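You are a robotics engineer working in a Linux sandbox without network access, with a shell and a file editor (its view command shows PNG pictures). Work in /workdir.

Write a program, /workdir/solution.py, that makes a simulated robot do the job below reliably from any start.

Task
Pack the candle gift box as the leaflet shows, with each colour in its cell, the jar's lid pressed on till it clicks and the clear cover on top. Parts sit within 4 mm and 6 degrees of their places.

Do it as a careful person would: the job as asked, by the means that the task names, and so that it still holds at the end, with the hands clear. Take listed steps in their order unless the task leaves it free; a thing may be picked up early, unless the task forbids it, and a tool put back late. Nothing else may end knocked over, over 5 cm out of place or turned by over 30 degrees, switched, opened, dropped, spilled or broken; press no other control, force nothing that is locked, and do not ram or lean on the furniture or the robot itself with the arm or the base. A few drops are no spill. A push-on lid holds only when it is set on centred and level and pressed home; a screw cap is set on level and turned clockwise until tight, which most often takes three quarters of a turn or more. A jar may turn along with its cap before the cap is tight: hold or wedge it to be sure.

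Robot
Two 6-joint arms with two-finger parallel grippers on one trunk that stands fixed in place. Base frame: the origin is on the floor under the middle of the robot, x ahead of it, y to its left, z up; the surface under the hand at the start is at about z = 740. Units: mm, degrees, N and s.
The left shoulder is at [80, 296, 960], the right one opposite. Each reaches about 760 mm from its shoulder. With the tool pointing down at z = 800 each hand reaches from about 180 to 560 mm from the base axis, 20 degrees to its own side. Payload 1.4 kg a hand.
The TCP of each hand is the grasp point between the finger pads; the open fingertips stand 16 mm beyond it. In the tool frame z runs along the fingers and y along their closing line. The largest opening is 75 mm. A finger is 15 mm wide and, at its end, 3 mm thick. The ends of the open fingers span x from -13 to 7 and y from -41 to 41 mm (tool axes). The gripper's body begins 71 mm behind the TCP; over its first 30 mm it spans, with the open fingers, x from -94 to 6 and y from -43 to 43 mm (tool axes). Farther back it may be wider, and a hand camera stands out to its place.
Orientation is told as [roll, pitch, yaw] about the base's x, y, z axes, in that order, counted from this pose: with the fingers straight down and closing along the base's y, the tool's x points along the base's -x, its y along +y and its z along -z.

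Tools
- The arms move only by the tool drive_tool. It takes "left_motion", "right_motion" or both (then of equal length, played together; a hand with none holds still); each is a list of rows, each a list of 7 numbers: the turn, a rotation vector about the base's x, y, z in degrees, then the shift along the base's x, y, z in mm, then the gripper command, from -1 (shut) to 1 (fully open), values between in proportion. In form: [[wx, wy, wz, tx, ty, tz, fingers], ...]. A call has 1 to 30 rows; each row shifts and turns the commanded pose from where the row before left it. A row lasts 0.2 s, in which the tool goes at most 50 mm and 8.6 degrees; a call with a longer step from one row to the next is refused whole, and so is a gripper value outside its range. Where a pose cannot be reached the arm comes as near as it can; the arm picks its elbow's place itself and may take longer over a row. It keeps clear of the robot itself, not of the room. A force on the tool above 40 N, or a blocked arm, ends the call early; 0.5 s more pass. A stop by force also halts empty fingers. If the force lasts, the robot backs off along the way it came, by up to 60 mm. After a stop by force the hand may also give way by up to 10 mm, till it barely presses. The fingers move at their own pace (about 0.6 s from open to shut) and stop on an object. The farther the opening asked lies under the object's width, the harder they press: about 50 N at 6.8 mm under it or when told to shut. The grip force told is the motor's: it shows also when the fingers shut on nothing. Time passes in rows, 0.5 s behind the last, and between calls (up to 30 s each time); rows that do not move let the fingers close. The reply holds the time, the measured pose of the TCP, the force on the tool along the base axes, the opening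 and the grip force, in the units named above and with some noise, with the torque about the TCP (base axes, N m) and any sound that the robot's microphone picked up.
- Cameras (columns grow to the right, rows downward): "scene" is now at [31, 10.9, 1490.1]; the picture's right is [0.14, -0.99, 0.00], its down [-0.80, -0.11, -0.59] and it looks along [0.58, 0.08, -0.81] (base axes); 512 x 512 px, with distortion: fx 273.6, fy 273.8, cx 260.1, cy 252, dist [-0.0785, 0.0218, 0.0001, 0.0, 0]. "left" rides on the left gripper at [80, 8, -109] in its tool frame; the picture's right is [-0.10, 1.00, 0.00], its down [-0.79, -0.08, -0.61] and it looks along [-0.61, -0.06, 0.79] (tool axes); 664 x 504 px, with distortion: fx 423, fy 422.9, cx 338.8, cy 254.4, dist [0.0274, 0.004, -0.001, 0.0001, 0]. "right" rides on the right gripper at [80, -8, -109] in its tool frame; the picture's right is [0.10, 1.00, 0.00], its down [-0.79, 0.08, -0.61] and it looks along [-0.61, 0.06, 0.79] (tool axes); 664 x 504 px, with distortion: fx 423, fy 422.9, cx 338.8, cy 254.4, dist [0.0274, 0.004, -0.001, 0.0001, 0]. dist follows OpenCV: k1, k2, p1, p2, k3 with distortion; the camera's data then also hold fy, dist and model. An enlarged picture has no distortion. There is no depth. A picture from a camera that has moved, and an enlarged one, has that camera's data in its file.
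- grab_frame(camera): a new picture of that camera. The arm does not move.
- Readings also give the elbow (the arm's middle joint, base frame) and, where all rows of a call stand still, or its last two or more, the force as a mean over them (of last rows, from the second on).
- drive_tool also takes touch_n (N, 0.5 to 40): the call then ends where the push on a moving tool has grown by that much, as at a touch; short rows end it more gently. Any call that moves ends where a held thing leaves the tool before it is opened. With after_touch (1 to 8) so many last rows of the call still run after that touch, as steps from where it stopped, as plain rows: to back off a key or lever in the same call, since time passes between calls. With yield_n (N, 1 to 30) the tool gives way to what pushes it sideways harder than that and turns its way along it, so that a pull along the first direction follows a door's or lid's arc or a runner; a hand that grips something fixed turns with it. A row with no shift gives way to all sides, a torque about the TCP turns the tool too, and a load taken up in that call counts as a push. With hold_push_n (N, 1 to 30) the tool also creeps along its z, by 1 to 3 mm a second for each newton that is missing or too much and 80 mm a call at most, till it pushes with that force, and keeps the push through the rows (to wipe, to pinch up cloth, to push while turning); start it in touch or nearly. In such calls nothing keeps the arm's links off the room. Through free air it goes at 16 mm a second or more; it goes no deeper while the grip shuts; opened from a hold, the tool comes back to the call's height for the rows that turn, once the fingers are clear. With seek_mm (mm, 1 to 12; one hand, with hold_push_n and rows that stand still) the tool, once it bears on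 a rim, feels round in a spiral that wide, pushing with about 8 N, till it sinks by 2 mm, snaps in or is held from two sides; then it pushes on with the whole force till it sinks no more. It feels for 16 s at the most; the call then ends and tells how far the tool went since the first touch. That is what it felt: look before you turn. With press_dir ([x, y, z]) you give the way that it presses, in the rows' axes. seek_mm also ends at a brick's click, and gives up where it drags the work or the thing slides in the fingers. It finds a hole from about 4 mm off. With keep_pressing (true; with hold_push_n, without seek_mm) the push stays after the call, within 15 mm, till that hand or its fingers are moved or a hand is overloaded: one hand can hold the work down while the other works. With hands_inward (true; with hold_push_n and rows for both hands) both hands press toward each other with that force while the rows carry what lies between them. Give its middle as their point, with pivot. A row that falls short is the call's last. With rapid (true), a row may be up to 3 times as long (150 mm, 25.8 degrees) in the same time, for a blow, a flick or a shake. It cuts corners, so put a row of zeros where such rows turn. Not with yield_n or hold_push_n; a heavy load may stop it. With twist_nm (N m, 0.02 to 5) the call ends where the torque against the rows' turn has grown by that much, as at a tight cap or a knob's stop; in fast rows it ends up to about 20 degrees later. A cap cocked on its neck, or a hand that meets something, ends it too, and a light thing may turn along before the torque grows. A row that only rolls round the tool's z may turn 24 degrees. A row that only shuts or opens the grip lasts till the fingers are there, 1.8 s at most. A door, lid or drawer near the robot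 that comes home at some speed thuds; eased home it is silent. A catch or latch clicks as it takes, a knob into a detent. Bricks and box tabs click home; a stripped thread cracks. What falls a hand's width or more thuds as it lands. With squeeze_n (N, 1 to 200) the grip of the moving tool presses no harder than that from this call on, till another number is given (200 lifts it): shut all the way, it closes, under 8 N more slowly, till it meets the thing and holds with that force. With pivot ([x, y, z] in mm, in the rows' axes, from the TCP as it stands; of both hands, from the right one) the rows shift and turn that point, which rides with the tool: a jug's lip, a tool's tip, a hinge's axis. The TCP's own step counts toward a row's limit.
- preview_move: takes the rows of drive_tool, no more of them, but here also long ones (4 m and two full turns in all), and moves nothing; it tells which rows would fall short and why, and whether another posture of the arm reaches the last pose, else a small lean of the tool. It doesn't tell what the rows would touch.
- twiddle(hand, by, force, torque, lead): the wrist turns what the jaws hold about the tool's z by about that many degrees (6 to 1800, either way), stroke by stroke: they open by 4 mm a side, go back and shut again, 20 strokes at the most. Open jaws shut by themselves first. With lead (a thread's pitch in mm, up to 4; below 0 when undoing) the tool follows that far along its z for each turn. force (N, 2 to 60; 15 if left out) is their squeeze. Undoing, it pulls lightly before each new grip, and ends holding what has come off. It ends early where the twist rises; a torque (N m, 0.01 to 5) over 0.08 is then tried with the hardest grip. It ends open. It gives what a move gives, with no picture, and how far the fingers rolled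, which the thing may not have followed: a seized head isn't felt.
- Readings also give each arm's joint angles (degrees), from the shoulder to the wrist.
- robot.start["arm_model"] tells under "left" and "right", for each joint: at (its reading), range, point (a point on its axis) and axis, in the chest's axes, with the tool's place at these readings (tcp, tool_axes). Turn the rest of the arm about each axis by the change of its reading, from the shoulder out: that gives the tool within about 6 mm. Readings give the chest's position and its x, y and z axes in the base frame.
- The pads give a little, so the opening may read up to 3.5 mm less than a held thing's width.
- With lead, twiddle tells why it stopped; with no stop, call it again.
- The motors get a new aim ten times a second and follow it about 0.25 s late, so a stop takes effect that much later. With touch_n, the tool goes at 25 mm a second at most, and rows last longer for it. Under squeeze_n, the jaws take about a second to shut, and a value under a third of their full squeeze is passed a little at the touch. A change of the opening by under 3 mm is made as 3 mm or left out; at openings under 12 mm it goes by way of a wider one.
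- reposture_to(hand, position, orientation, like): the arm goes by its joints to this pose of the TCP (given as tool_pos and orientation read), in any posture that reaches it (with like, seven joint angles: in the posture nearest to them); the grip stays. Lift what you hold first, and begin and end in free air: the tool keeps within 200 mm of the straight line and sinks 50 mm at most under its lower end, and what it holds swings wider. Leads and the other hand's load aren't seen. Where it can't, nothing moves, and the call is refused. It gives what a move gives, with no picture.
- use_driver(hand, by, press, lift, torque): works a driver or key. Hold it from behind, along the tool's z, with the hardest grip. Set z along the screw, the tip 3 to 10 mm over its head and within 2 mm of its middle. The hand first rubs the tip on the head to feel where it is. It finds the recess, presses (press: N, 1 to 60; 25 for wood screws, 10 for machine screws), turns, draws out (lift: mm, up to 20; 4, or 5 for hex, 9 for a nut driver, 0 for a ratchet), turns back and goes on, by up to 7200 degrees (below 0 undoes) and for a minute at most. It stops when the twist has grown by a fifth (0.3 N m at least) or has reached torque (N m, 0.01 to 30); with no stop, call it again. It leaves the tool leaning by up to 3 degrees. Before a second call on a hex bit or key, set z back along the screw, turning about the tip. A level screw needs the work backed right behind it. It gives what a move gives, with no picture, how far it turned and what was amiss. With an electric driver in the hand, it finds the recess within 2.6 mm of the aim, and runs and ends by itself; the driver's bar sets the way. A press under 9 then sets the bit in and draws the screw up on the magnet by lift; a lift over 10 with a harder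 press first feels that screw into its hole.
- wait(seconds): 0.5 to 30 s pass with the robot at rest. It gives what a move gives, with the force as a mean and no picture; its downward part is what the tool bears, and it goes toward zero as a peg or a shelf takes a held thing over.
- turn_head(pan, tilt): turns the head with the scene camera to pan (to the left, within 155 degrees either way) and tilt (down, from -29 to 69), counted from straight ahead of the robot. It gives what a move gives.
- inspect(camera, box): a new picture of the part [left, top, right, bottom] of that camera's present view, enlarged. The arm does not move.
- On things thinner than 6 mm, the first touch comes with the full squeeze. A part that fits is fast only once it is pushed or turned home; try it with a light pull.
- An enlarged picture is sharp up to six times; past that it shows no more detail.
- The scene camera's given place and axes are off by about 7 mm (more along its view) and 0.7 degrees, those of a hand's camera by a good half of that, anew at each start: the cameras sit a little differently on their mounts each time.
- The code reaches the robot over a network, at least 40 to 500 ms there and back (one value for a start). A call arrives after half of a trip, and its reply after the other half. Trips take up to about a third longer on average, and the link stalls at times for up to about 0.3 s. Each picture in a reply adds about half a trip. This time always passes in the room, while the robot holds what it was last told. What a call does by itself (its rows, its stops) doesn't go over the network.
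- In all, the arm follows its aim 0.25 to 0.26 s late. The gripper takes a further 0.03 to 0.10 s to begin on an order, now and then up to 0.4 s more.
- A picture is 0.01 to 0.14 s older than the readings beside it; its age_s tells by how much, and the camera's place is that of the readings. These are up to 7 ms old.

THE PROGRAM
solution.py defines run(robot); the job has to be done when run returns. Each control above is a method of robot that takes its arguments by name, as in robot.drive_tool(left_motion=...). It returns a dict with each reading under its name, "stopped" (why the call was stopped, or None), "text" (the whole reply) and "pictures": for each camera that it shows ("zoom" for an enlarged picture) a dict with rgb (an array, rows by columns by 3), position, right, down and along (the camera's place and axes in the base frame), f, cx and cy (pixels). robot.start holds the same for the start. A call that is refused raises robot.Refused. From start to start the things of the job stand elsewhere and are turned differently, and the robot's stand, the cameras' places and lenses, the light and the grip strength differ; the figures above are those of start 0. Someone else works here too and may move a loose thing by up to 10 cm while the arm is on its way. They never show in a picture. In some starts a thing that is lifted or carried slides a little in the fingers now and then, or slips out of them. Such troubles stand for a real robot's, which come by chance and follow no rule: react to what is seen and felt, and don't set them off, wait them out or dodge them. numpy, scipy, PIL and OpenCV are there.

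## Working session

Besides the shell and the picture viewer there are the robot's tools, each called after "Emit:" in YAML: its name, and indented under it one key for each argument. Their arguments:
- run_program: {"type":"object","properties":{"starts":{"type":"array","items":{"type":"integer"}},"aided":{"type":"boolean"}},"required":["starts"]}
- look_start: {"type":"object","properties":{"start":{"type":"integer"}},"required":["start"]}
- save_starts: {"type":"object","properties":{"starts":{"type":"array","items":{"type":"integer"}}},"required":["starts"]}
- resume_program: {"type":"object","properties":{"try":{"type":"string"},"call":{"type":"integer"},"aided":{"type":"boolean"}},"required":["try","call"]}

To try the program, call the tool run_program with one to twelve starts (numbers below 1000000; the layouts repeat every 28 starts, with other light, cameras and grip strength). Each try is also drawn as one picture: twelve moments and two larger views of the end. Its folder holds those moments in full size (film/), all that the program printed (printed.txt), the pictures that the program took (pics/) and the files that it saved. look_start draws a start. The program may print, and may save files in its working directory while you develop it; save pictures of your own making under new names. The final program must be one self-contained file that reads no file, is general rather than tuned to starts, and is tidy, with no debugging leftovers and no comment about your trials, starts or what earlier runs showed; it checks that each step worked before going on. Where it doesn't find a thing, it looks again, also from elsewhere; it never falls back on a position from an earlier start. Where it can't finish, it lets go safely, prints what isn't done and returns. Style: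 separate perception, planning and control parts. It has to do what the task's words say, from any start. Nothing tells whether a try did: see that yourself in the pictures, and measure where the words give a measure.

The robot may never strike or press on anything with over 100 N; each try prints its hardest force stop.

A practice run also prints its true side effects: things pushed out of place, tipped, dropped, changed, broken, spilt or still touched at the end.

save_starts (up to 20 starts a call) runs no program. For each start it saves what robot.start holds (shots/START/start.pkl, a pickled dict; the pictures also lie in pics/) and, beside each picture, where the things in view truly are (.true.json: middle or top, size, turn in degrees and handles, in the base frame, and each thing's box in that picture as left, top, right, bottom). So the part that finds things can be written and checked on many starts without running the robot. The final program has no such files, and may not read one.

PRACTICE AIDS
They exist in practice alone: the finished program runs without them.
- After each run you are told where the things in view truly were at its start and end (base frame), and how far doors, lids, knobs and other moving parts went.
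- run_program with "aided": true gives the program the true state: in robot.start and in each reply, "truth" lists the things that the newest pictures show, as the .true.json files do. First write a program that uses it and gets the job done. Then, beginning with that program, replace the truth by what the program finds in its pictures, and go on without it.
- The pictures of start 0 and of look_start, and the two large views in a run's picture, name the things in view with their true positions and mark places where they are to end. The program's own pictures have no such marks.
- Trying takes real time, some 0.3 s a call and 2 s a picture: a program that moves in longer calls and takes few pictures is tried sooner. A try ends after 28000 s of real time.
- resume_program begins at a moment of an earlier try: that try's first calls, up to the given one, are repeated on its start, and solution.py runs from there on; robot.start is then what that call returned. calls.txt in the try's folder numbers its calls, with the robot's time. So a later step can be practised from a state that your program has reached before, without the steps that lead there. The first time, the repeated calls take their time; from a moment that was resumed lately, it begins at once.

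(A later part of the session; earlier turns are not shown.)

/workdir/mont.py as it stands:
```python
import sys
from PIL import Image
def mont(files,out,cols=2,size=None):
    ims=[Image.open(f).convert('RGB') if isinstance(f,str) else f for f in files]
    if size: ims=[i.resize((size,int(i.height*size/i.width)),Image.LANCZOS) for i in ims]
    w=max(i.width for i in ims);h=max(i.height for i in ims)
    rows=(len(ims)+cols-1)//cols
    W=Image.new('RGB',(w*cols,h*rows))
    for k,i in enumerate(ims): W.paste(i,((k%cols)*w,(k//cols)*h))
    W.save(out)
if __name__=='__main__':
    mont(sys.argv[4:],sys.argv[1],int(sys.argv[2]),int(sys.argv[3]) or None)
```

```bash
cd /workdir; cat src/work.py src/job.py
```

```text
from ctl import *

# ---------------------------------------------------------------- control: picking and placing

# The height at which a part is lined up over its place, and how closely (degrees and mm, about and along x, y, z).
LINE_UP = {"short": (46, (0.8, 0.8, 0.35, 0.6, 0.6, 2)), "long": (46, (0.8, 0.8, 0.35, 0.6, 0.6, 2)),
           "jar": (6, (1.5, 1.5, 9, 0.7, 0.7, 2.5)), "lid": (10, (1.0, 1.0, 9, 0.5, 0.5, 2)),
           "tulip": (6, (1.8, 1.8, 3, 0.7, 0.7, 2.5)), "cover": (42, (1.2, 1.2, 0.5, 0.7, 0.7, 3))}
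ROUGHLY = (2.5, 2.5, 2.5, 1.8, 1.8, 4)
LID_FORCES = (8, 15, 22, 28, 33)


class Worker(Arm):
    """An arm that fetches parts and sets them down, checking each stage."""

    def __init__(self, robot, hand, scene):
        super().__init__(robot, hand)
        self.scene = scene

    def travel(self, q, obstacles=None):
        skin = apply(self.load.held, skin_of(self.load.part)) if self.load else ()
        path, lack = route(self.tracker, self.q, q, hand_hull(self.opening, skin), obstacles or obstacles_in(self.scene))
        log("   travel", self.hand, "lack %.1f" % lack, len(path))
        if lack > 24 and obstacles is None:
            raise Trouble("the %s hand has no free way" % self.hand)
        self.follow(path)

    def travel_to(self, tool):
        q, room = self.tracker.solve(tool)
        if room < -6:
            raise Trouble("the %s hand cannot reach its aim" % self.hand)
        self.travel(np.clip(q, JOINT_LOW + 1, JOINT_HIGH - 1))

    def park(self):
        if np.abs(self.q - PARK).max() > 6:
            unknown = [Block(np.eye(4), (0, -900, 700), (1200, 900, 850))]
            self.travel(PARK, obstacles_in(self.scene) if self.scene.leaflet is not None else unknown)

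    def rise(self, height):
        """Straight up, as far as the arm reaches."""
        tool = self.tool
        self.follow([raised(self.tracker, self.q, z) for z in np.linspace(0, height, 7)[1:]], 14.0, False)
        log("   rise", gap(self.tool, tool))

    def calibrate(self):
        """Learns where the hand and its camera truly are, from several looks at the box."""
        side, mounted, learnt = SIDE[self.hand], False, 0
        self.grip(FULL_OPENING, 200)
        for yaw, lean, offset in ((-40, 20, (-110, 80, 150)), (-75, 30, (-60, 110, 130)), (0, 25, (-110, 50, 130)),
                                  (-30, 30, (-140, 110, 160)), (-50, 10, (-80, 80, 170)), (-15, 15, (-120, 30, 160))):
            tool = pose(tool_rot(yaw * side, lean), self.scene.box[:3, 3] + np.multiply(offset, (1, side, 1)))
            while self.tracker.solve(tool)[1] < 8 and norm((arm_root(self.hand) - tool[:3, 3])[:2]) > 350:
                tool = shifted(tool, 15 * unit((arm_root(self.hand) - tool[:3, 3]) * (1, 1, 0)))
            self.travel_to(tool)
            view = take_picture(self.robot, self.hand)
            mounted = mounted or self.tracker.learn_mount(view, self.opening)
            self.tracker.block_hand(view, self.opening)
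            learnt += self.tracker.learn_pose(view, self.q, landmarks(self.scene))
            log("   mounted", mounted, self.tracker.x[:15])
            if mounted and learnt >= 3:
                return
        raise Trouble("the %s hand cannot make out where it is" % self.hand)

    def sight(self, part, doubt=1.0):
        view = self.look()
        if self.scene.in_box(part.middle, 170 if part.kind in CARDS else 10):
            self.tracker.learn_pose(view, self.q, landmarks(self.scene))
        return sight_part(self.scene, part, view, doubt)

    def approach(self, leg):
        """Hovers over the part and measures it; tells whether it lies much as the plan took it."""
        part, grip = leg.part, GRIPS[leg.part.kind]
        others = obstacles_in(self.scene, part)
        self.grip(max(np.linspace(grip.approach, grip.release, 5),
                      key=lambda wide: min(clearance(leg.pick, finger_hull(wide), others)[0], (wide - grip.width) / 2)), 200)
        self.travel_to(shifted(leg.pick, UP * grip.hover))
        before = part.pose
        if not self.sight(part):
            raise Trouble("the %s is not where it was" % part.name)
        return norm((part.pose - before)[:3, 3]) < 9 and norm((part.pose - before)[:3, 2]) < 0.06

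    def pick(self, part, grasp, goal):
        grip = GRIPS[part.kind]
        closely = (0.8, 0.8, 0.6, 1, 0.8, 1.5) if part.kind in CARDS else (2, 2, 2.5, 1.2, 1.2, 1.3)
        above = shifted(part.pose @ grasp, UP * (grip.depth + 8 if tilt_of(part.pose) < 10 else grip.hover - 6))
        self.go(above)
        self.settle(above, ROUGHLY)
        self.go(part.pose @ grasp, 8.0)
        self.sight(part, 0.5)
        self.settle(part.pose @ grasp, closely)
        self.grip(0, grip.squeeze, 7)
        log("   gripped", self.opening, gap(part.pose @ grasp, self.tool))
        self.load = Load(part, inv(self.tool) @ part.pose)
        self.aim_at(goal)
        self.lag.take_on(grip.mass)
        self.scene.lift(part)
        if not self.holds():
            self.let_go(part.pose)
            raise Trouble("the %s was not caught" % part.name)
        self.rise(grip.hover + 4)
        self.check_hold()

    def holds(self):
        width = GRIPS[self.load.part.kind].width
        return abs(self.opening - width) < min(7.0, 0.6 * width)

    def check_hold(self):
        if self.load and not self.holds():
            raise Trouble("the %s slipped out" % self.unload().name)

    def unload(self):
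        part, self.load, self.scene.lifted = self.load.part, None, None
        self.lag.take_on(-GRIPS[part.kind].mass)
        return part

    def let_go(self, place):
        grip = GRIPS[self.load.part.kind]
        self.grip(grip.release, 200, 3)
        self.scene.set_down(self.unload(), place)
        self.rise(grip.depth + (22 if tilt_of(place) < 10 else 36))

    def measure_load(self, in_box):
        """Measures how the part sits in the fingers and, over the box, where the box and the hand are."""
        self.check_hold()
        load, close, far = self.load, self.look(), None
        if in_box and load.part.kind not in ("tulip", "jar"):
            far = self.scene.look(apply(self.scene.box, UP * 30), 56 if load.part.kind == "cover" else 48)
            self.tracker.block_arm(far, self.q, self.opening)
            self.scene.follow_box(load.blocking(far, self.tool), False)
        if in_box and not self.tracker.learn_pose(load.blocking(close, self.tool), self.q, landmarks(self.scene, load.part)):
            raise Trouble("the box is not where it was")
        if not load.measure(self.scene, self.tracker, self.q, close, far):
            raise Trouble("the %s cannot be made out in the hand" % load.part.name)

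    def aim_at(self, place):
        """Notes where the load is to go; a place in the box moves with the box."""
        boxed = self.scene.in_box(place[:3, 3])
        self.load.goal = boxed, inv(self.scene.box) @ place if boxed else place

    @property
    def goal(self):
        boxed, place = self.load.goal
        return self.scene.box @ place if boxed else place

    def tool_for(self, height, offset=np.eye(4)):
        return shifted(self.goal @ offset, UP * height) @ inv(self.load.seat)

    def line_up(self, height, tolerance, offset=np.eye(4), free=True):
        """Brings the part to that height over its place; tells how far it had been off, in mm."""
        target, at = self.tool_for(height, offset), self.load.seat[:3, 3]
        off = self.miss(target, at)
        self.settle(target, tolerance, at, 8 if free else 3, free)
        return norm(off[3:5]) + norm(off[:3])

    def lower(self, height, offset=np.eye(4)):
        self.go(self.tool_for(height, offset), 5.0, False)
        log("   lower", height, self.miss(self.tool_for(height, offset), self.load.seat[:3, 3]), self.force)

    def bring_over(self, offset=np.eye(4)):
        height, tolerance = LINE_UP[self.load.part.kind]
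        self.go(self.tool_for(height, offset), 8.0)
        self.line_up(height, ROUGHLY, offset)
        for _ in range(3):
            self.measure_load(True)
            if self.line_up(height, tolerance, offset) < 4.5:
                break

    def place(self):
        """Carries the load to its goal and sets it down there."""
        kind, boxed = self.load.part.kind, self.load.goal[0]
        self.travel_to(self.tool_for(GRIPS[kind].hover))
        self.measure_load(boxed)
        if not Planner(self.scene, {self.hand: self.tracker}, self.load.part).allows(self.load.held, self.goal):
            raise Trouble("the %s has shifted in the fingers" % self.load.part.name)
        if boxed and kind in CARDS:
            self.slot_in()
        elif boxed:
            self.line_up(GRIPS[kind].hover, ROUGHLY)
            self.bring_over()
            for height in {"lid": (2,), "cover": (28, 12, -1)}.get(kind, (-1,)):
                self.lower(height)
            if kind == "lid":
                self.scene.clicked = self.press(LID_FORCES)
        else:
            self.go(self.tool_for(9), 8.0)
            self.line_up(9, (1.5, 1.5, 4, 3, 3, 3))
            self.lower(-3)
        self.check_hold()
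        self.let_go(self.goal)

    def slot_in(self):
        """Dips one end of a divider into the box, slides it up to its wall, and lets the other end follow."""
        def stage(end, tilt, shift):
            return pose(axis_rot(1, end * tilt), (end * shift, 0, 0))

        end = max((1, -1), key=lambda end: min(self.tracker.solve(self.tool_for(z, stage(end, 4, -3)))[1] for z in (35, 46)))
        self.bring_over(stage(end, 4, -3))
        self.lower(35, stage(end, 4, -3))
        self.line_up(35, (1.5, 1.5, 0.8, 1.6, 1.6, 3), stage(end, 4, -3), False)
        self.lower(34, stage(end, 4, 2))
        self.lower(22, stage(end, 0, 1.5))
        self.measure_load(True)
        ends = apply(inv(self.goal) @ self.tool @ self.load.seat, np.outer((1, -1), self.load.part.size * (1, 0, 0)))
        log("   ends", end, ends.ravel())
        if ends[:, 2].max() > 30:
            raise Trouble("the %s does not go in" % self.load.part.name)
        for height in (10, -1.5):
            self.lower(height)

    def back_off(self):
        """Lifts the hand clear after a trouble."""
        if not self.load and self.opening < 10:
            self.grip(GRIPS["long"].release, 200)
        if self.tool[2, 3] < BOARD_Z + 100:
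            self.rise(BOARD_Z + 115 - self.tool[2, 3])
        self.check_hold()
from work import *

# ---------------------------------------------------------------- planning: the leaflet's steps

Place = namedtuple("Place", "kind colour pose")
LID_SEAT = 42.0


def leaflet_steps(scene):
    """The places of all parts, step by step; in each step the far ones come first."""
    box = scene.box
    jar = next((p.pose for p in scene.parts if p.kind == "jar"), box)
    across = axis_rot(2, 90)
    return ([[Place(kind, None, box @ at) for at in card_places(kind)] for kind in CARDS]
            + [[Place("jar", None, box @ pose(None, UP * BOX_FLOOR))],
               [Place("lid", None, pose(box[:3, :3], [*jar[:2, 3], BOARD_Z + BOX_FLOOR + LID_SEAT]))],
               [Place("tulip", scene.scheme[cell], box @ pose(across, [*(PITCH * cell), BOX_FLOOR])) for cell in CELLS],
               [Place("cover", None, box @ pose(across, UP * FLANGE_TOP))]])


def distance_to(part, place):
    """How far a part is from a place of its kind, along the table."""
    same = (part.kind, part.colour) == (place.kind, place.colour)
    return norm(part.middle[:2] - place.pose[:2, 3]) if same else math.inf


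def seated(part, place):
    if distance_to(part, place) > 2.8:
        return False
    turned = 0 if part.kind in ROUND else abs(wrap(yaw_of(part.pose) - yaw_of(place.pose), 180))
    return abs(part.pose[2, 3] - place.pose[2, 3]) < 2.6 and tilt_of(part.pose) < 4 and turned < 3


def open_places(scene):
    """The places of the first unfinished step that are not yet filled, and those of that step that are."""
    for step in leaflet_steps(scene)[-1 if scene.covered else 0:]:
        unfilled = [place for place in step if not any(seated(part, place) for part in scene.parts)]
        if unfilled:
            return unfilled, step
    return [], []


def next_leg(scene, trackers):
    """The best leg towards an open place, with that place; parts that sit badly in their places come first."""
    unfilled, step = open_places(scene)
    loose = [part for part in scene.parts if not any(seated(part, place) for place in step)]
    for place in sorted(unfilled, key=lambda place: all(distance_to(part, place) > 20 for part in loose)):
        there = [part for part in loose if distance_to(part, place) <= 20]
        in_the_way = [part for part in loose if part.kind == place.kind and norm(part.middle[:2] - place.pose[:2, 3]) < 44]
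        if in_the_way and not there and place.kind in ROUND:
            there = [part for part in in_the_way if distance_to(part, place) < math.inf]
            if not there:
                continue
        parts = there or [part for part in loose if distance_to(part, place) < math.inf]
        for group in ([p for p in parts if tilt_of(p.pose) < 45], [p for p in parts if tilt_of(p.pose) >= 45]):
            legs = [leg for leg in (Planner(scene, trackers, part).towards(place.pose) for part in group) if leg]
            if legs:
                return min(legs, key=lambda leg: leg.cost), place
    return None, None


# ---------------------------------------------------------------- the job


class Job:
    def __init__(self, robot):
        self.robot, self.scene = robot, Scene(robot)
        self.arms = {hand: Worker(robot, hand, self.scene) for hand in HANDS}
        self.trackers = {hand: arm.tracker for hand, arm in self.arms.items()}
        DEV.arms, DEV.scene = self.arms, self.scene  # DEV

    def look_round(self, wider=False):
        for arm in self.arms.values():
            arm.park()
        DEV.tag = "survey"  # DEV
        self.scene.survey(wider)
        DEV.report()  # DEV

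    def prepare(self):
        for arm in self.arms.values():
            arm.reset_aim()
            arm.park()
        self.robot.turn_head(pan=0, tilt=55)
        self.scene.anchor()
        self.scene.find_leaflet()
        self.scene.read_leaflet()
        self.look_round()
        for arm in self.arms.values():
            DEV.tag = "cal"  # DEV
            arm.calibrate()
            arm.park()

    def carry(self, leg, place):
        arm, part = self.arms[leg.hand], leg.part
        for _ in range(3):
            log("LEG %.0f" % arm.reply["clock"], part.name, leg.hand, "cost %.0f" % leg.cost, part.middle, "->", leg.drop[:3, 3], leg.pick[:3, 2])
            DEV.tag = part.kind + "_pick"  # DEV
            grasp = inv(part.pose) @ leg.pick
            if arm.approach(leg):
                break
            leg = Planner(self.scene, {leg.hand: arm.tracker}, part).towards(place.pose)
            if leg is None:
                raise Trouble("there is no grasp on the %s" % part.name)
        else:
            raise Trouble("the %s cannot be measured" % part.name)
        arm.pick(part, grasp, leg.drop)
        DEV.tag = part.kind + "_place"  # DEV
        arm.place()

    def put_down(self, arm):
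        """Sets down what a hand still holds: at its goal if that may yet work, else on a free spot."""
        load, planner = arm.load, Planner(self.scene, self.trackers, arm.load.part)
        load.attempts += 1
        choices = [[arm.goal]] * (load.attempts < 3) + [planner.spots(), [load.origin]]
        for places in choices:
            place = planner.put_down(arm.hand, load.held, places)
            if place is not None:
                arm.aim_at(place)
                return arm.place()
        raise Trouble("there is no place for the %s" % load.part.name)

    def advance(self):
        """Does the next pick and place."""
        for arm in self.arms.values():
            if arm.load:
                return self.put_down(arm)
        leg, place = next_leg(self.scene, self.trackers)
        if leg is None:
            self.look_round(True)
            leg, place = next_leg(self.scene, self.trackers)
        if leg is None:
            raise Trouble("no leg")
        self.carry(leg, place)

    def work(self):
        self.prepare()
        troubles = 0
        for _ in range(40):
            if not open_places(self.scene)[0]:
                return
            try:
                self.advance()
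            except Trouble as trouble:
                log("TROUBLE", trouble)
                troubles += 1
                if troubles > 4:
                    raise
                for arm in self.arms.values():
                    try:
                        arm.back_off()
                    except Trouble as trouble:
                        log("TROUBLE", trouble)
            self.look_round()


def run(robot):
    job = Job(robot)
    try:
        job.work()
        print("The gift box is packed.")
    except (Trouble, NotFound) as reason:
        print("Not done:", reason)
    finally:  # DEV
        DEV.finish()  # DEV
```

```bash
cd /workdir; cat src/ctl.py src/close.py src/devlog.py
```

```text
from plan import *
from close import *

# ---------------------------------------------------------------- control: the arm's soft joints

# The robot takes a row's turn and shift in steps of this size.
ROW_GRAIN = np.array([0.01] * 3 + [0.1] * 3)
STIFFNESS = np.array([80.0, 80.0, 80.0, 20.0, 10.0, 10.0])


class Trouble(Exception):
    """A step did not go as planned; the scene has to be looked at anew."""


class Lag:
    """Kalman filter for how far the joints stay behind their aims.

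    State: the mass at the hand that the motors do not allow for, a bias of each joint, and its friction band.
    """

    BAND = np.array([0.4, 1.2, 0.78, 0.62, 0.6, 0.56])
    UNLOADED, LOADED = np.array([[1, 0.41, 1, 0.85, 1, 1], [0, 0.2, 0, 0.13, 0, 0]])
    SCATTER = np.array([0.12, 0.25, 0.35, 0.25, 0.13, 0.13])
    # A short kick of the aim moves a joint by a share of what lies beyond so many friction bands.
    KICK_FROM, KICK_SHARE = np.array([[1.6, 1.7, 2.0, 1.2, 1.25, 1.1], [0.33, 0.6, 0.5, 0.42, 0.3, 0.32]])

    def __init__(self, hand):
        self.hand = hand
        self.x = np.r_[0.08, np.zeros(6), self.BAND]
        self.cov = np.diag(np.r_[0.08, np.full(6, 0.08), 0.15 * self.BAND] ** 2)

    def per_newton(self, q):
        """The degrees by which each joint has to be aimed higher for a newton that weighs on the hand."""
        tools = forward(self.hand, np.asarray(q)[..., None, :] + 0.05 * np.vstack([np.zeros(6), np.eye(6)]))
        height = tools[..., 2, 3]
        return np.degrees(np.degrees(height[..., 1:] - height[..., :1]) / 50 / STIFFNESS)

    def terms(self, q, sense):
        weight = 9.81 * self.per_newton(q)
        band = sense * (self.UNLOADED + self.LOADED * np.abs(weight))
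        return np.concatenate([weight[..., None], np.ones_like(weight)[..., None] * np.eye(6), band[..., None] * np.eye(6)], -1)

    def aims(self, q, sense=0.0):
        """The aims at which the joints rest at q, or arrive there moving in that sense."""
        return q + self.terms(q, sense) @ self.x

    def kick(self, q, step, boost):
        return self.aims(q, np.sign(step) * (self.KICK_FROM + boost)) + step / self.KICK_SHARE

    def learn(self, q, aim, sense):
        self.cov += np.diag(np.r_[0.004, np.full(6, 0.01), 0.01 * self.BAND] ** 2)
        for j, row in zip(np.flatnonzero(sense), self.terms(q, sense)[sense != 0]):
            variance = row @ self.cov @ row + self.SCATTER[j] ** 2
            gain = self.cov @ row / variance
            self.x += gain * np.clip(aim[j] - q[j] - row @ self.x, *np.array([-2, 2]) * math.sqrt(variance))
            self.cov -= np.outer(gain, row @ self.cov)

    def take_on(self, mass):
        self.x[0] += mass
        self.cov[0, 0] += (0.3 * mass) ** 2


class Arm:
    """Drives one arm along paths of joint readings, making up for its joints' lag."""

    FINE = [0, 3, 4, 5]

    def __init__(self, robot, hand):
        self.robot, self.hand = robot, hand
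        self.tracker, self.lag = HandTracker(hand), Lag(hand)
        self.q = None
        self.fingers = 1.0
        self.load = None
        self.sounds = ""
        self.read(robot.start)
        self.aim, self.command = self.q.copy(), forward(hand, self.q)

    def read(self, reply):
        h = self.hand
        told = told_pose(reply[h + "_tool_pos"], reply[h + "_orientation"])
        q = np.delete(np.array(reply[h + "_joint angles"], float), 2)
        weight = np.array([20.0] * 3 + [10.0] * 3)
        slopes = pose_slopes(lambda at: forward(h, at), q) * weight[:, None]
        q += np.linalg.solve(slopes.T @ slopes + 100 * np.eye(6), slopes.T @ (gap(told, forward(h, q)) * weight))
        if self.q is not None:
            self.tracker.moved(np.abs(q - self.q).sum())
        self.q, self.reply = q, reply
        self.opening = float(reply[h + "_grip_width"])
        self.force = np.array(reply[h + "_contact_force"], float)  # DEV
        self.sounds += "".join(line for line in reply["text"].lower().splitlines() if "sound" in line or "hear" in line)

    @property
    def tool(self):
        return self.tracker.tool(self.q)

    def play(self, aims, **options):
        """Sends joint aims as rows of the tool's motion."""
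        aims = np.clip(np.atleast_2d(aims), JOINT_LOW + 0.3, JOINT_HIGH - 0.3)
        rows = []
        for target in forward(self.hand, aims):
            step = gap(target, self.command)
            for left in range(max(1, math.ceil(max(norm(step[:3]) / 8.4, norm(step[3:]) / 49))), 0, -1):
                row = np.round(gap(target, self.command) / left / ROW_GRAIN) * ROW_GRAIN
                self.command = nudged(self.command, row)
                rows.append(row.tolist() + [self.fingers])
        for first in range(0, len(rows), 30):
            self.read(self.robot.drive_tool(**{self.hand + "_motion": rows[first:first + 30]}, **options))
            stopped = self.reply["stopped"]
            if stopped or "out of reach" in self.reply["text"]:
                log("STOP", stopped, [l for l in self.reply["text"].splitlines() if "reach" in l], aims[-1])
                self.reset_aim()
                if stopped or first + 30 < len(rows):
                    raise Trouble("the %s hand was stopped: %s" % (self.hand, stopped or "out of reach"))
                return
        self.aim = aims[-1]

    def reset_aim(self):
        """Sets the robot's aim to where the arm is, so that it is known again."""
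        self.aim = np.clip(self.lag.aims(self.q), JOINT_LOW + 1, JOINT_HIGH - 1)
        tool = forward(self.hand, self.aim)
        angles = Rotation.from_matrix(tool[:3, :3] @ TOOL_DOWN).as_euler("xyz", degrees=True).round(1)
        self.command = told_pose(tool[:3, 3].round(1), angles)
        try:
            self.read(self.robot.reposture_to(hand=self.hand, position=self.command[:3, 3].tolist(), orientation=angles.tolist(),
                                              like=np.insert(self.aim, 2, 0).tolist()))
        except self.robot.Refused as refusal:
            log("REFUSED reposture", refusal)
            self.lag.cov[1:7, 1:7] += np.diag(Lag.BAND ** 2)

    def follow(self, path, pace=30.0, free=True):
        """Goes through the path at pace mm a row and leaves the joints at rest; free: nothing is touched."""
        path = np.vstack([self.q, path])
        poses = forward(self.hand, path)
        steps = np.array([gap(b, a) for a, b in zip(poses, poses[1:])])
        length = np.r_[0, np.cumsum(np.max([np.linalg.norm(steps[:, 3:], axis=1), 4.5 * np.linalg.norm(steps[:, :3], axis=1),
                                            3.5 * np.abs(np.diff(path, axis=0)).max(1)], 0))]
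        count = math.ceil(length[-1] / pace + 1e-6)
        speeds = np.r_[0.4, 0.8, np.ones(count - 2), 0.6, 0.25] if count > 2 else np.ones(count)
        marks = np.cumsum(speeds) / speeds.sum() * length[-1]
        points = np.stack([np.interp(marks, length, path[:, j]) for j in range(6)], 1)
        change = np.diff(np.vstack([self.q, points]), axis=0)
        sense = np.sign(change) * (np.abs(change) > 0.01) * (np.abs(change).sum(0) > 0.08)
        aims = self.lag.aims(points, sense)
        self.play(np.vstack([aims, aims[-1], aims[-1], self.lag.aims(points[-1])]))
        if free and norm(self.aim - self.lag.aims(points[-1])) < 1e-6:
            self.lag.learn(self.q, aims[-1], sense[-1] * (change[-4:].sum(0) * sense[-1] > 0.8))

    def line(self, target, spacing=8.0):
        """The readings along a straight way to a true pose."""
        now = self.tool
        step = gap(target, now)
        count = max(1, math.ceil(max(norm(step[3:]), 4 * norm(step[:3])) / spacing))
        path, room = self.tracker.solve([nudged(now, step * (i + 1) / count) for i in range(count)])
        if room[-1] < -4:
            raise Trouble("the %s hand cannot reach its aim" % self.hand)
        return np.clip(path, JOINT_LOW + 1, JOINT_HIGH - 1)

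    def go(self, target, pace=12.0, free=True):
        self.follow(self.line(target), pace, free)

    def miss(self, target, at):
        return gap(target @ pose(None, at), self.tool @ pose(None, at))

    def settle(self, target, tolerance, at=(0.0, 0.0, 0.0), tries=8, free=True):
        """Brings the tool's point `at` within the tolerance (turn, shift; base axes) of its target.

        The shoulder and elbow slip in jumps, so the finer joints do the work wherever they can.
        """
        tolerance, boost = np.asarray(tolerance, float), np.zeros(6)
        for tried in range(tries + 1):
            miss = self.miss(target, at) / tolerance
            if np.abs(miss).max() <= 1 or tried == tries:
                break
            slopes = pose_slopes(lambda q: self.tracker.tool(q) @ pose(None, at), self.q) / tolerance[:, None]
            for joints in (self.FINE, self.FINE + [1], list(range(6))):
                step = np.zeros(6)
                part = slopes[:, joints]
                step[joints] = np.linalg.solve(part.T @ part + 0.02 * np.eye(len(joints)), part.T @ miss)
                if np.abs(miss - slopes @ step).max() < 0.7:
                    break
            step[np.abs(slopes * step).max(0) < 0.3] = 0
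            before = self.q
            if np.abs(step).max() > 0.9:
                self.follow(before + step / max(1.0, np.abs(step).max() / 6), 8.0, free)
            else:
                self.play([self.lag.kick(before, step, boost), self.lag.aims(before + step)])
                boost += 0.8 * np.clip(np.abs(step) - np.sign(step) * (self.q - before), -0.3, 0.3) / Lag.BAND
            log("        step", step, self.q - before, miss)
        log("      settle", tried, miss * tolerance)
        return bool(np.abs(miss).max() <= 1)

    def grip(self, opening, squeeze=None, rows=2):
        """Sets the fingers' opening (0 shuts them) with the arm at rest."""
        self.fingers = float(np.clip(2 * opening / FULL_OPENING - 1, -1, 1))
        options = {} if squeeze is None else {"squeeze_n": squeeze}
        self.play([self.aim] * rows, **options)

    def press(self, forces):
        """Pushes straight down with each force in turn, by aiming beyond the soft joints; ends at a click."""
        rest, per_newton = self.lag.aims(self.q), self.lag.per_newton(self.q)
        self.sounds = ""
        for force in forces:
            aim = rest - force * per_newton
            self.play([(self.aim + aim) / 2, aim, aim, aim])
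            log("   press", force, self.tool[:3, 3], self.force, self.sounds)
            if "click" in self.sounds:
                break
        rest = self.lag.aims(self.q)
        self.play([(self.aim + rest) / 2, rest, rest])
        return "click" in self.sounds

    def look(self):
        """A picture of the hand's camera with the fingers blocked out."""
        view = take_picture(self.robot, self.hand)
        view.camera = self.tracker.camera(self.q)
        self.tracker.block_hand(view, self.opening)
        return view
from scene import *

# ---------------------------------------------------------------- perception: parts at and in the hand


def landmarks(scene, skip=None):
    """The things by which a hand finds its true pose: the box, the dividers and the bare jar in its cell."""
    parts = [p for p in scene.parts if p is not skip and (p.kind in CARDS or p.kind == "jar" and skip and skip.kind == "lid")]
    return [(scene.box_model(), scene.box)] + [(scene.visible(p)(p.pose), p.pose) for p in parts if scene.in_box(p.middle, 170)]


def sight_part(scene, part, view, doubt=1.0):
    """Measures a part in a picture of the hand's camera; tells whether it is there."""
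    if part.kind in CARDS:
        spread = np.array([0.5, 0.5, 0.8, 3, 3, 2])
    elif part.kind == "cover":
        spread = np.array([1.2, 1.2, 2, 5, 5, 3])
    elif tilt_of(part.pose) < 2.5:
        spread = np.array([0.6, 0.6, 8, 5, 5, 2])
    else:
        spread = np.array([8, 8, 8, 5, 5, 3.5])
    start, middle = part.pose, apply(part.pose, UP * part.size[2] * 0.7)
    sight = Sight(view, scene.visible(part)(start), lambda x: inv(view.camera) @ part.nudged(start, x), 1.6)
    starts = [np.zeros(6)]
    for turn in best_shifts(sight, starts[0], int(40 * doubt), 3):
        pixel = view.project(exp_rot(turn) @ apply(inv(view.camera), middle))
        starts.append(np.r_[0, 0, 0, view.on_level(pixel, middle[2]) - middle])
    if part.kind == "lid" and spread[0] > 1 and doubt >= 1:
        out = scene.board_depth(middle)[1]
        starts += [x + np.r_[np.cross(UP, out) * tilt, 0, 0, 0] for x in starts[:2] for tilt in (-10, 10)]
    fits = [fit_edges([sight], x, spread * doubt, (10, 6, 4, 2.5, 2)) for x in starts]
    fit = max(fits, key=lambda f: f.share - 0.004 * f.surprise)
    log("   sight", view.name, part.name, "score %.0f share %.2f surprise %.1f" % (fit.score, fit.share, fit.surprise), fit.x)
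    if fit.share < 0.33 or fit.score < 12 or fit.surprise > 60:
        return False
    part.pose = part.nudged(start, fit.x)
    return True


class Load:
    """A part between the fingers, and its pose in the tool frame."""

    def __init__(self, part, held):
        self.part, self.origin, self.goal, self.attempts = part, part.pose, None, 0
        if part.kind in CARDS:
            normal = held[:3, 1] * np.sign(held[1, 1])
            turn = np.cross(normal, (0, 1, 0))
        else:
            turn = np.cross(held[:3, 2], unit(held[:3, 2] * (1, 0, 1)))
        held = pose(exp_rot(np.degrees(turn))) @ held
        self.held = self.seat = shifted(held, (0, -held[1, 3], 0))

    def blocking(self, view, tool):
        """A copy of the picture with the part blocked out."""
        view = copy.copy(view)
        if self.part.kind != "cover":
            block_out(view, [apply(inv(view.camera) @ tool @ self.held, self.part.corners())], 6)
        return view

    def measure(self, scene, tracker, q, close, far=None):
        """Finds how the part sits, from the hand's picture and the head's; `seat` also takes up the hand's own error."""
        part, tool, to_camera = self.part, tracker.tool(q), inv(tracker.mount())

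        def held(x):
            return pose(exp_rot(x[:3]), x[3:6]) @ self.held

        sights = [Sight(close, part.edges, lambda x: to_camera @ held(x), 2.5)]
        if far is not None:
            model = scene.visible(part)(tool @ self.held)
            sights.append(Sight(far, model, lambda x: inv(far.camera) @ nudged(tool, x[6:]) @ held(x)))
        steady = {"short": (0.3, 1, 0.3, 1.2, 0.3, 1), "long": (0.3, 1, 0.3, 1.2, 0.3, 1), "cover": (1, 1.5, 2, 2, 0.7, 2)}
        spread = np.r_[steady.get(part.kind, (2, 3, 2, 2, 0.6, 2)), 0.15, 0.15, 0.15, 0.5, 0.5, 0.5]
        fit = fit_edges(sights, np.zeros(12), spread, (8, 5, 3, 2, 2))
        slides = [(0, 0, 0)] + [tuple(sign * step) for step in np.diag([8.0, 5.0, 5.0]) for sign in (1, -1)]
        spread[[1, 3, 5]] = 6, 5, 5
        for turn, x, z in slides:
            other = fit_edges(sights, np.r_[0, turn, 0, x, 0, z, np.zeros(6)], spread, (14, 8, 5, 3, 2, 2))
            if other.share - 0.003 * other.surprise > fit.share - 0.003 * fit.surprise + 0.03:
                fit = other
        log("   load", close.name, far and far.name, "score %.0f share %.2f surprise %.1f" % (fit.score, fit.share, fit.surprise), fit.x)
        if fit.share < 0.3:
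            return False
        self.held, self.seat = held(fit.x), inv(tool) @ nudged(tool, fit.x[6:]) @ held(fit.x)
        return True
from work import *
import pickle, copy
from PIL import Image
np.set_printoptions(precision=2,suppress=True,linewidth=200)
class DEV:
    n=0; tag=''; arms={}; scene=None; truth=None; alltruth={}; last={}
    def report():
        sc=DEV.scene; tr=DEV.alltruth.get('survey')
        log('SURVEY',len(sc.parts),'box',sc.box[:2,3],'%.2f'%yaw_of(sc.box))
        for p in sc.parts:
            loc=inv(sc.box)@p.pose; key=id(p)
            if key not in DEV.last or norm(DEV.last[key]-loc[:3,3])>1 or p.share<ENOUGH[p.kind]+.07:
                log('     ',p.name,loc[:3,3],'tilt %.1f yaw %.1f share %.2f'%(tilt_of(loc),yaw_of(loc),p.share))
            DEV.last[key]=loc[:3,3]
    def finish():
        pickle.dump(PLAYS,open('plays.pkl','wb'))
def dev_state():
    return {h:dict(q=a.q.copy(),x=a.tracker.x.copy(),cov=a.tracker.cov.copy(),opening=a.opening,aim=a.aim.copy(),clock=a.reply['clock'],
                   load=a.load and (a.load.part.kind,a.load.part.colour,a.load.held.copy())) for h,a in DEV.arms.items()}
def scene_state():
    s=DEV.scene
    return s and dict(box=s.box,board=s.board,leaflet=s.leaflet,error=s.error,balance=s.balance,scheme=s.scheme,clicked=s.clicked,parts=[(p.kind,p.colour,p.pose.copy()) for p in s.parts])
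def take_picture(robot,camera,box=None):
    r=robot.grab_frame(camera=camera) if box is None else robot.inspect(camera=camera,box=[int(v) for v in box])
    p=dict(list(r['pictures'].values())[0]); v=View(p)
    name='v%03d_%s%s_%s'%(DEV.n,camera[0],'' if box is None else 'z',DEV.tag); DEV.n+=1
    Image.fromarray(p.pop('rgb')).save(name+'.png',compress_level=1)
    p.update(cam=camera,box=box,truth=r.get('truth'),arms=dev_state(),scene=scene_state())
    pickle.dump(p,open(name+'.pkl','wb')); v.name=name[:4]
    return v
LOG=open('log.txt','w',buffering=1)
def log(*a): print(*a,file=LOG)
PLAYS=[]
_play=Arm.play
def _logged_play(self,aims,**o):
    q0=self.q.copy(); a0=self.aim.copy()
    try: _play(self,aims,**o)
    finally:
        PLAYS.append(dict(hand=self.hand,q0=q0,aim0=a0,aims=np.atleast_2d(aims).copy(),q=self.q.copy(),lead=self.lag.x.copy(),F=self.force.copy(),clock=self.reply['clock'],tag=DEV.tag,w=self.opening,n=DEV.n))
        ex=[l for l in self.reply['text'].split('\n') if l.strip() and not l.startswith(('left','right','chest','clock','head'))]
        if ex: log('      TEXT',*ex)
Arm.play=_logged_play
```

```bash
cd /workdir; cat src/plan.py; cat dev.py
```

```text
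from scene import *

# ---------------------------------------------------------------- planning: room to move

PARK = np.array([-24.0, -22.0, 80.0, 64.0, 95.0, 3.0])
FAR = 40.0


class Block:
    def __init__(self, frame, low, high):
        low, high = np.asarray(low, float), np.asarray(high, float)
        middle = frame @ pose(None, (low + high) / 2)
        self.back, self.half = inv(middle), (high - low) / 2
        self.middle, self.extent = middle[:3, 3], np.abs(middle[:3, :3]) @ self.half

    def excess(self, local):
        return np.abs(local) - self.half

    def distance(self, points):
        over = self.excess(apply(self.back, points))
        return np.sqrt((np.maximum(over, 0) ** 2).sum(-1)) + np.minimum(over.max(-1), 0)


class Drum(Block):
    """A round thing that widens evenly from its foot to its top."""

    def __init__(self, frame, foot, top, height):
        super().__init__(frame, (-top, -top, 0), (top, top, height))
        self.foot, self.top = foot, top

    def excess(self, local):
        radius = np.interp(local[..., 2], [-self.half[2], self.half[2]], [self.foot, self.top])
        return np.stack([np.hypot(local[..., 0], local[..., 1]) - radius, np.abs(local[..., 2]) - self.half[2]], -1)


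def solids_of(part, place=None):
    place = part.pose if place is None else place
    if part.kind in ROUND:
        return [Drum(place, 17 if part.kind == "tulip" else 23, part.size[0], part.size[2])]
    body = [Block(place, part.size * (-1, -1, 0), part.size)]
    return body + [Block(place, (-37, -10, 72), (37, 10, KNOT_TOP))] * (part.kind == "cover")


def obstacles_in(scene, skip=None):
    """The furniture, the robot's trunk and all parts but one."""
    base = np.eye(4)
    found = [Block(base, (150, -900, 700), (1200, 900, TABLE_Z)), Block(base, (-100, -100, 0), (85, 100, 1500)),
             Block(scene.board, (*-BOARD_HALF, TABLE_Z - BOARD_Z), (*BOARD_HALF, 0)),
             Block(scene.board, (-500, 650, -10), (600, 700, 700)),
             Block(scene.leaflet, (-8, -LEAFLET_HALF, -30), (LEAFLET_HEIGHT, LEAFLET_HALF, 4))]
    found += [Block(scene.board, (x - 5, 96, 0), (x + 5, 215, 13)) for x in (-30, 100)]
    found += [Block(scene.box, *block) for block in box_blocks()]
    return found + [solid for part in scene.parts if part is not skip for solid in solids_of(part)]


def shell_points(low, high, spacing):
    """Points on the faces of a block."""
    axes = [np.linspace(a, b, max(2, math.ceil((b - a) / spacing) + 1)) for a, b in zip(low, high)]
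    grid = np.stack(np.meshgrid(*axes), -1).reshape(-1, 3)
    return grid[((grid == low) | (grid == high)).any(1)]


def skin_of(part):
    """Points on a part, in its own frame."""
    if part.kind in ROUND:
        return np.vstack([part.corners(), [0, 0, 0]])
    return shell_points(part.size * (-1, -1, 0), part.size, 12 if part.kind in CARDS else 24)


def finger_hull(opening):
    """Points (x, y, z, padding) on the fingers, in the tool frame."""
    levels = [-55.0, -41.0, -28.0, -15.0, -3.0, 6.0, FINGER_TIP]
    rows = []
    for z in (FINGER_TIP, 11, 6, 1, -4, -10, -16, -24, -32, -42, -55):
        back = np.interp(z, levels, [-68, -57, -45, -33, -20.6, -13.6, -4.5])
        thick = np.interp(z, levels, [24, 20, 14, 8.6, 6, 4.4, 3])
        for x in np.linspace(back, FINGER_FRONT, 3 if z > 0 else 4):
            rows += [[x, sign * (opening / 2 + y), z, 0] for sign in (1, -1) for y in (0, thick)]
    return np.array(rows, float)


def body_hull():
    """The same for the gripper's body, the wrist and the camera on its stalk."""
    rows = [[*point, 7] for point in shell_points((-92, -46, -100), (4, 46, -70), 24) if point[2] > -80 or point[0] % 96 == 4]
    rows += [[-44, 0, -130, 52], [-44, 0, -170, 52]] + [[x, 0, -128, 16] for x in (20, 40, 60)]
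    return np.array(rows + [[87, y, -118, 25] for y in (-8, 8)], float)


def hand_hull(opening, load=()):
    return np.vstack([finger_hull(opening), body_hull()] + [[*point, 0] for point in load])


def clearance(tools, hull, obstacles):
    """The least distance between the hull at each pose and any obstacle, up to FAR."""
    tools = np.asarray(tools).reshape(-1, 4, 4)
    points = (hull[:, :3] @ tools[:, :3, :3].transpose(0, 2, 1) + tools[:, None, :3, 3]).reshape(-1, 3)
    pads = np.tile(hull[:, 3], len(tools))
    least, reach = np.full(len(points), FAR), pads + FAR
    x, y, z = np.ascontiguousarray(points.T)
    for obstacle in obstacles if len(tools) else ():
        near = np.flatnonzero(z - reach < obstacle.middle[2] + obstacle.extent[2])
        for axis, values in enumerate((x, y)):
            near = near[np.abs(values[near] - obstacle.middle[axis]) - reach[near] < obstacle.extent[axis]]
        least[near] = np.minimum(least[near], obstacle.distance(points[near]) - pads[near])
    return least.reshape(len(tools), len(hull)).min(1)


def raised(tracker, q, height, inward=0.0):
    """Readings that put the tool higher and nearer to the shoulder, as far as the joints allow."""
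    tool = tracker.tool(q)
    back = unit((arm_root(tracker.hand) - tool[:3, 3]) * [1, 1, 0])
    lifted = tracker.solve(shifted(tool, UP * height + back * inward))[0]
    return np.clip(lifted, JOINT_LOW + 2, JOINT_HIGH - 2) if height or inward else q


def route(tracker, start, goal, hull, obstacles):
    """A path of readings over the obstacles, and how far it falls short of the wanted room."""
    ends = tracker.tool(np.array([start, goal]))
    room = clearance(ends, hull, obstacles)
    level = ends[:, 2, 3].max()
    best = None
    for height, inward in ((None, 0), (0, 0), (25, 0), (50, 0), (80, 0), (120, 20), (120, 80), (180, 60)):
        stops = [start, goal]
        if height is not None:
            stops[1:1] = [raised(tracker, q, level + height - t[2, 3], inward) for q, t in zip(stops, ends)]
        path = np.vstack([np.linspace(a, b, 2 + int(np.abs(b - a).max() / 2))[1:] for a, b in zip(stops, stops[1:])])
        tools = tracker.tool(path)
        away = np.array([[norm(g[3:]) + 2 * norm(g[:3]) for g in (gap(t, end) for end in ends)] for t in tools])
        wanted = np.minimum((room - 1 + 0.25 * away).min(1), 28)
        lack = float((wanted - clearance(tools, hull, obstacles)).max())
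        if best is None or lack < best[1] - 1:
            best = path, lack
        if lack <= 0:
            break
    return best


# ---------------------------------------------------------------- planning: grasps and transfers

# How deep the fingers reach, what they read on the part, their squeeze, their openings to let go and
# to approach, the height from which the part is brought down, and roughly its mass.
Grip = namedtuple("Grip", "depth width squeeze release approach hover mass")
GRIPS = {"short": Grip(15, 2.2, 200, 14, 22, 48, 0.01), "long": Grip(15, 2.2, 200, 14, 22, 48, 0.01),
         "jar": Grip(15, 45.6, 40, 55, 70, 46, 0.1), "lid": Grip(7.5, 45, 200, 55, 70, 32, 0.01),
         "tulip": Grip(17, 42, 35, 53, 68, 46, 0.08), "cover": Grip(13, 19.2, 200, 33, 45, 66, 0.06)}
# One pick and place: the tool's pose at the pick, and the part's pose at the end.
Leg = namedtuple("Leg", "cost hand part pick drop")
EXTRA_LEG, NEVER = 22.0, 1e4
PAD = np.array([[x, 0, z] for z in np.linspace(-20, FINGER_TIP, 37)
                for x in np.linspace(np.interp(z, [-28, -15, -3, 6, FINGER_TIP], [-45, -33, -20.6, -13.6, -4.5]), FINGER_FRONT, 9)])


def top_grasp(lean, top, depth):
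    """The tool pose at which the pads reach that deep below a point, centred on it."""
    rot = tool_rot(0, lean)
    pad = PAD @ rot.T
    low = pad[:, 2].min()
    return pose(rot, np.subtract(top, [pad[pad[:, 2] < low + depth, 0].mean(), 0, low + depth]))


def turns_of(part):
    """The turns about its axis after which a part looks the same."""
    return np.array([pose(axis_rot(2, yaw)) for yaw in range(0, 360, 10 if part.kind in ROUND else 180)])


def grasps_of(part, lying=False):
    """Tool poses in the part's frame, by variant and by turn about the part's axis, and each variant's cost."""
    depth, top = GRIPS[part.kind].depth, KNOT_TOP if part.kind == "cover" else part.size[2]
    leans = (-55, -48, -40, -30, -20, -10, 0, 10, 18, 25, 31, 37, 43, 49, 55)
    offsets = (-64, -48, -14, 0, 14, 48, 64) if part.kind == "short" else range(-60, 61, 15) if part.kind == "long" else (0,)
    variants = [(top_grasp(lean, (offset, 0, top), depth), 0.08 * abs(offset) + lean ** 2 / (100 if part.kind == "lid" else 250))
                for lean in leans for offset in offsets]
    if lying:
        rots = [tool_rot(0, sign * lean) for sign in (1, -1) for lean in (65, 75, 85, 95, 105, 115, 122, 128, 133, 138)]
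        variants = [(pose(rot, UP * height - rot @ (0, 0, 9)), (38 - height) / 2) for rot in rots for height in (38, 28)]
    return np.array([turns_of(part) @ grasp for grasp, _ in variants]), np.array([cost for _, cost in variants])


def phase_of(part, place):
    """The turn about a tilted round part's axis that brings its y axis level."""
    return math.degrees(math.atan2(place[2, 1], place[2, 0])) if part.kind in ROUND and tilt_of(place) > 3 else 0.0


class Planner:
    """Chooses hand, grasp and, where one pick is not enough, a spot to set a part down on the way."""

    def __init__(self, scene, trackers, part):
        self.scene, self.trackers, self.part = scene, trackers, part
        self.obstacles = obstacles_in(scene, part)
        self.grasps, self.extra = grasps_of(part)
        self.opening = GRIPS[part.kind].release + 2
        self.tables, self.least_room = {}, 1.0

    def costs(self, hand, place, rough=False):
        """What each grasp costs with the part at this place; rough costs leave the obstacles out."""
        key = hand, place.tobytes(), rough, len(self.grasps)
        if key in self.tables:
            return self.tables[key]
        tools = place @ self.grasps
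        if rough:
            q, room = self.trackers[hand].solve(tools)
            above = tools.copy()
            above[..., 2, 3] += GRIPS[self.part.kind].hover
            room = np.minimum(room, self.trackers[hand].solve(above)[1] + 2)
            sideways = np.degrees(np.arcsin(np.abs(tools[..., 2, 1])))
            cost = 30 * np.exp(-np.maximum(room, 0) / 8) + 0.02 * np.abs(q[..., 5]) + 0.05 * np.abs(q[..., 4] - 90) + 0.5 * sideways
            cost = cost + self.extra[:, None] + NEVER * ((room < self.least_room + 2) | (tools[..., 2, 2] > -0.45) | (sideways > 20))
        else:
            cost = self.costs(hand, place, True).copy()
            able = cost < NEVER
            fingers = clearance(tools[able], finger_hull(self.opening), self.obstacles)
            body = clearance(tools[able], body_hull(), self.obstacles + solids_of(self.part, place))
            cost[able] += 25 * np.exp(-np.maximum(fingers, 0) / 3) + 25 * np.exp(-np.maximum(body, 0) / 7)
            cost[able] += NEVER * (np.minimum(fingers, body) < self.least_room)
        self.tables[key] = cost
        return cost

    def leg(self, start, end, rough=False, lobes=False, turn=True):
        """The cheapest single pick that takes the part from one pose to another, or to its like."""
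        spin = pose(axis_rot(2, phase_of(self.part, start)))
        count = self.grasps.shape[1]
        apart = np.subtract.outer(np.arange(count), np.arange(count))
        pairing = 10.0 * lobes * (apart % 6 != 0) + NEVER * (not turn) * (apart != 0)
        best = None
        for hand in self.trackers:
            if self.costs(hand, start @ spin, True).min() + self.costs(hand, end @ spin, True).min() > NEVER:
                continue
            total = self.costs(hand, start @ spin, rough)[:, :, None] + self.costs(hand, end @ spin, rough)[:, None] + pairing
            v, i, j = np.unravel_index(total.argmin(), total.shape)
            if total[v, i, j] < (best.cost if best else NEVER):
                pick = start @ spin @ self.grasps[v, i]
                best = Leg(total[v, i, j], hand, self.part, pick, end @ spin @ self.grasps[v, j] @ inv(pick) @ start)
        return best

    def holding(self, held):
        """Plans from now on with the one grasp that the hand has, at each turn of the part about its axis."""
        self.grasps, self.extra, self.tables = (turns_of(self.part) @ inv(held))[None], np.zeros(1), {}
        self.least_room = -2.5

    def allows(self, held, place):
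        self.holding(held)
        return all(self.costs(hand, place)[0, 0] < NEVER for hand in self.trackers)

    def put_down(self, hand, held, places):
        """The best pose at any of these places for a part that is already in the hand, or None."""
        self.holding(held)
        options = [(cost, place @ turn) for place in places for cost, turn in zip(self.costs(hand, place)[0], turns_of(self.part))]
        cost, place = min(options, key=lambda option: option[0], default=(NEVER, None))
        return place if cost < NEVER else None

    def spots(self):
        """Free places on the board where the part can stand."""
        if self.part.kind in CARDS:
            return []
        if self.part.kind == "cover":
            places = [pose(axis_rot(2, yaw), (x, y, 0)) for x in (-30, 20) for y in (-300, -250, 325) for yaw in range(0, 180, 30)]
        else:
            places = [pose(None, (x, y, 0)) for x in (-112, -60, 0, 60) for y in range(-390, 400, 30)]
        places = np.array([self.scene.board @ place for place in places])
        hull = np.array([[*point, 0] for point in skin_of(self.part)])
        above = [o for o in self.obstacles if o.middle[2] + o.extent[2] > BOARD_Z + 1]
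        free = clearance(places, hull, above) > (8 if self.part.kind == "cover" else 16)
        held_up = [min(self.scene.board_depth(p)[0] for p in apply(place, self.part.corners())) > 0 for place in places]
        return list(places[free & held_up])

    def by_way_of(self, spots, cost_on, turn=True, count=10):
        """The best first leg to one of the spots; cost_on(spot, rough) is the cost from there on."""
        def trip(spot, rough):
            first = self.leg(self.part.pose, spot, rough, turn=turn)
            if first is None:
                return Leg(NEVER, *[None] * 4)
            return first._replace(cost=first.cost + EXTRA_LEG + cost_on(spot, rough) + 0.01 * norm((spot - self.part.pose)[:3, 3]))

        best = None
        for tried, (bound, i) in enumerate(sorted((trip(spot, True).cost, i) for i, spot in enumerate(spots))):
            if bound >= (best.cost if best else NEVER) or tried >= (count if best else 6 * count):
                break
            leg = trip(spots[i], False)
            best = leg if leg.cost < (best.cost if best else NEVER) else best
        return best

    def towards(self, goal):
        """The next leg on the part's way to its goal, or None."""
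        def cost_of(leg):
            return leg.cost if leg else NEVER

        part = self.part
        if tilt_of(part.pose) > 45:
            return self.by_way_of(self.spots(), lambda spot, rough: 0.0) or self.turn_lying()
        direct = None
        if part.kind != "lid" or tilt_of(part.pose) < 3 and self.scene.board_depth(part.middle)[0] > 0:
            direct = self.leg(part.pose, goal, lobes=part.kind == "tulip")
        if direct and direct.cost < EXTRA_LEG + 25:
            return direct
        detour = self.by_way_of(self.spots(), lambda spot, rough: min(cost_of(self.leg(spot, goal, rough)), 500))
        return min(direct, detour, key=cost_of)

    def turn_lying(self):
        """A leg that lays a toppled part down again with a heading from which it can be stood up."""
        part, upright = self.part, Planner(self.scene, self.trackers, self.part)
        stands = self.spots()[::3]
        self.grasps, self.extra = grasps_of(part, lying=True)
        height = part.pose[2, 3] - self.scene.ground(part.middle) + BOARD_Z
        spots = []
        for stand in stands:
            for turn in axis_rot(2, np.arange(0, 360, 30)) @ part.pose[:3, :3]:
                spots.append(pose(turn, [*(stand[:2, 3] - turn[:2, 2] * part.size[2] / 2), height]))

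        def cost_on(spot, rough):
            legs = [upright.leg(spot, stand, rough) for stand in stands[::3]]
            return min([leg.cost for leg in legs if leg] + [NEVER])
        return self.by_way_of(spots, cost_on, turn=False)
import sys,pickle,glob,os
sys.path.insert(0,'/workdir/src')
from vis import *
from PIL import Image
from mont import mont
np.set_printoptions(precision=2,suppress=True,linewidth=160)
def load(path):
    p=pickle.load(open(path+'.pkl','rb')); p['rgb']=np.array(Image.open(path+'.png').convert('RGB'))
    v=View(p); v.meta=p; return v
def darkmask(v):
    im=cv2.GaussianBlur(v.rgb,(0,0),1.5).astype(int)
    m=((im.max(2)<75)&(im.max(2)-im.min(2)<30)).astype(np.uint8)
    m=cv2.morphologyEx(m,cv2.MORPH_OPEN,np.ones((5,5),np.uint8))
    v.blocked=cv2.dilate(m,np.ones((9,9),np.uint8))>0
def draw(v,items,scale=1,crop=None):
    im=cv2.resize(v.rgb,None,fx=scale,fy=scale,interpolation=cv2.INTER_CUBIC)
    for px,col in items:
        for p in np.atleast_2d(px):
            if np.abs(p).max()<5000: cv2.circle(im,tuple(np.rint(((p+.5)*scale-.5)*8).astype(int)),8,col,-1,cv2.LINE_AA,3)
    if crop: im=im[crop[1]*scale:crop[3]*scale,crop[0]*scale:crop[2]*scale]
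    return Image.fromarray(im)
def toolread(st,h): return pose(Rotation.from_euler('xyz',st[h+'_orientation'],degrees=True).as_matrix()@TOOL_DOWN,st[h+'_tool_pos'])
from track import *
def tracker_of(v,h):
    t=HandTracker(h); a=v.meta['arms'][h]; t.x=a['x'].copy(); t.cov=a['cov'].copy(); return t,a
def handcam(v,learn=True):
    h=v.meta['cam']; t,a=tracker_of(v,h); t.block_hand(v,a['opening'])
    box=(v.meta.get('extra') or {}).get('box')
    if learn and box is not None: v.fit=t.learn_pose(v,a['q'],[(box_edges,box)])
    v.tracker=t; v.tool=t.tool(a['q']); return t.camera(a['q'])
def truth(v,key): return [t for t in v.meta['truth'] if key in t['name']]
def show(sight,x,scale=2,pad=25,found=True):
    rows,px,_,_=sight.lay_out(x)
    lo=np.maximum(px.min(0)-pad,0).astype(int); hi=(px.max(0)+pad).astype(int)
    return draw(sight.view,[(px,(0,255,255))]+([(sight.found,(255,0,0))] if found else []),scale,(*lo,*hi))
def tiles(ims,out,cols,size=400):
    res=[]
    for im in ims:
        s=size/max(im.size); res.append(im.resize((int(im.width*s),int(im.height*s)),Image.LANCZOS))
    mont(res,out,cols)
def scene_of(v):
    """a Scene as it was when the picture was taken"""
    import scene as S
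    st=v.meta['scene']; sc=S.Scene(None)
    for k in ('box','board','leaflet','error','balance','scheme','clicked'): setattr(sc,k,st[k])
    sc.parts=[Part(k,p.copy(),c) for k,c,p in st['parts']]
    if v.meta['cam']=='scene': v.camera=nudged(v.told,sc.error)
    sc.views=[v]
    return sc
def pic(run,n):
    import glob
    return load(glob.glob('/workdir/runs/%s/v%03d_*.pkl'%(run,n))[0][:-4])
```

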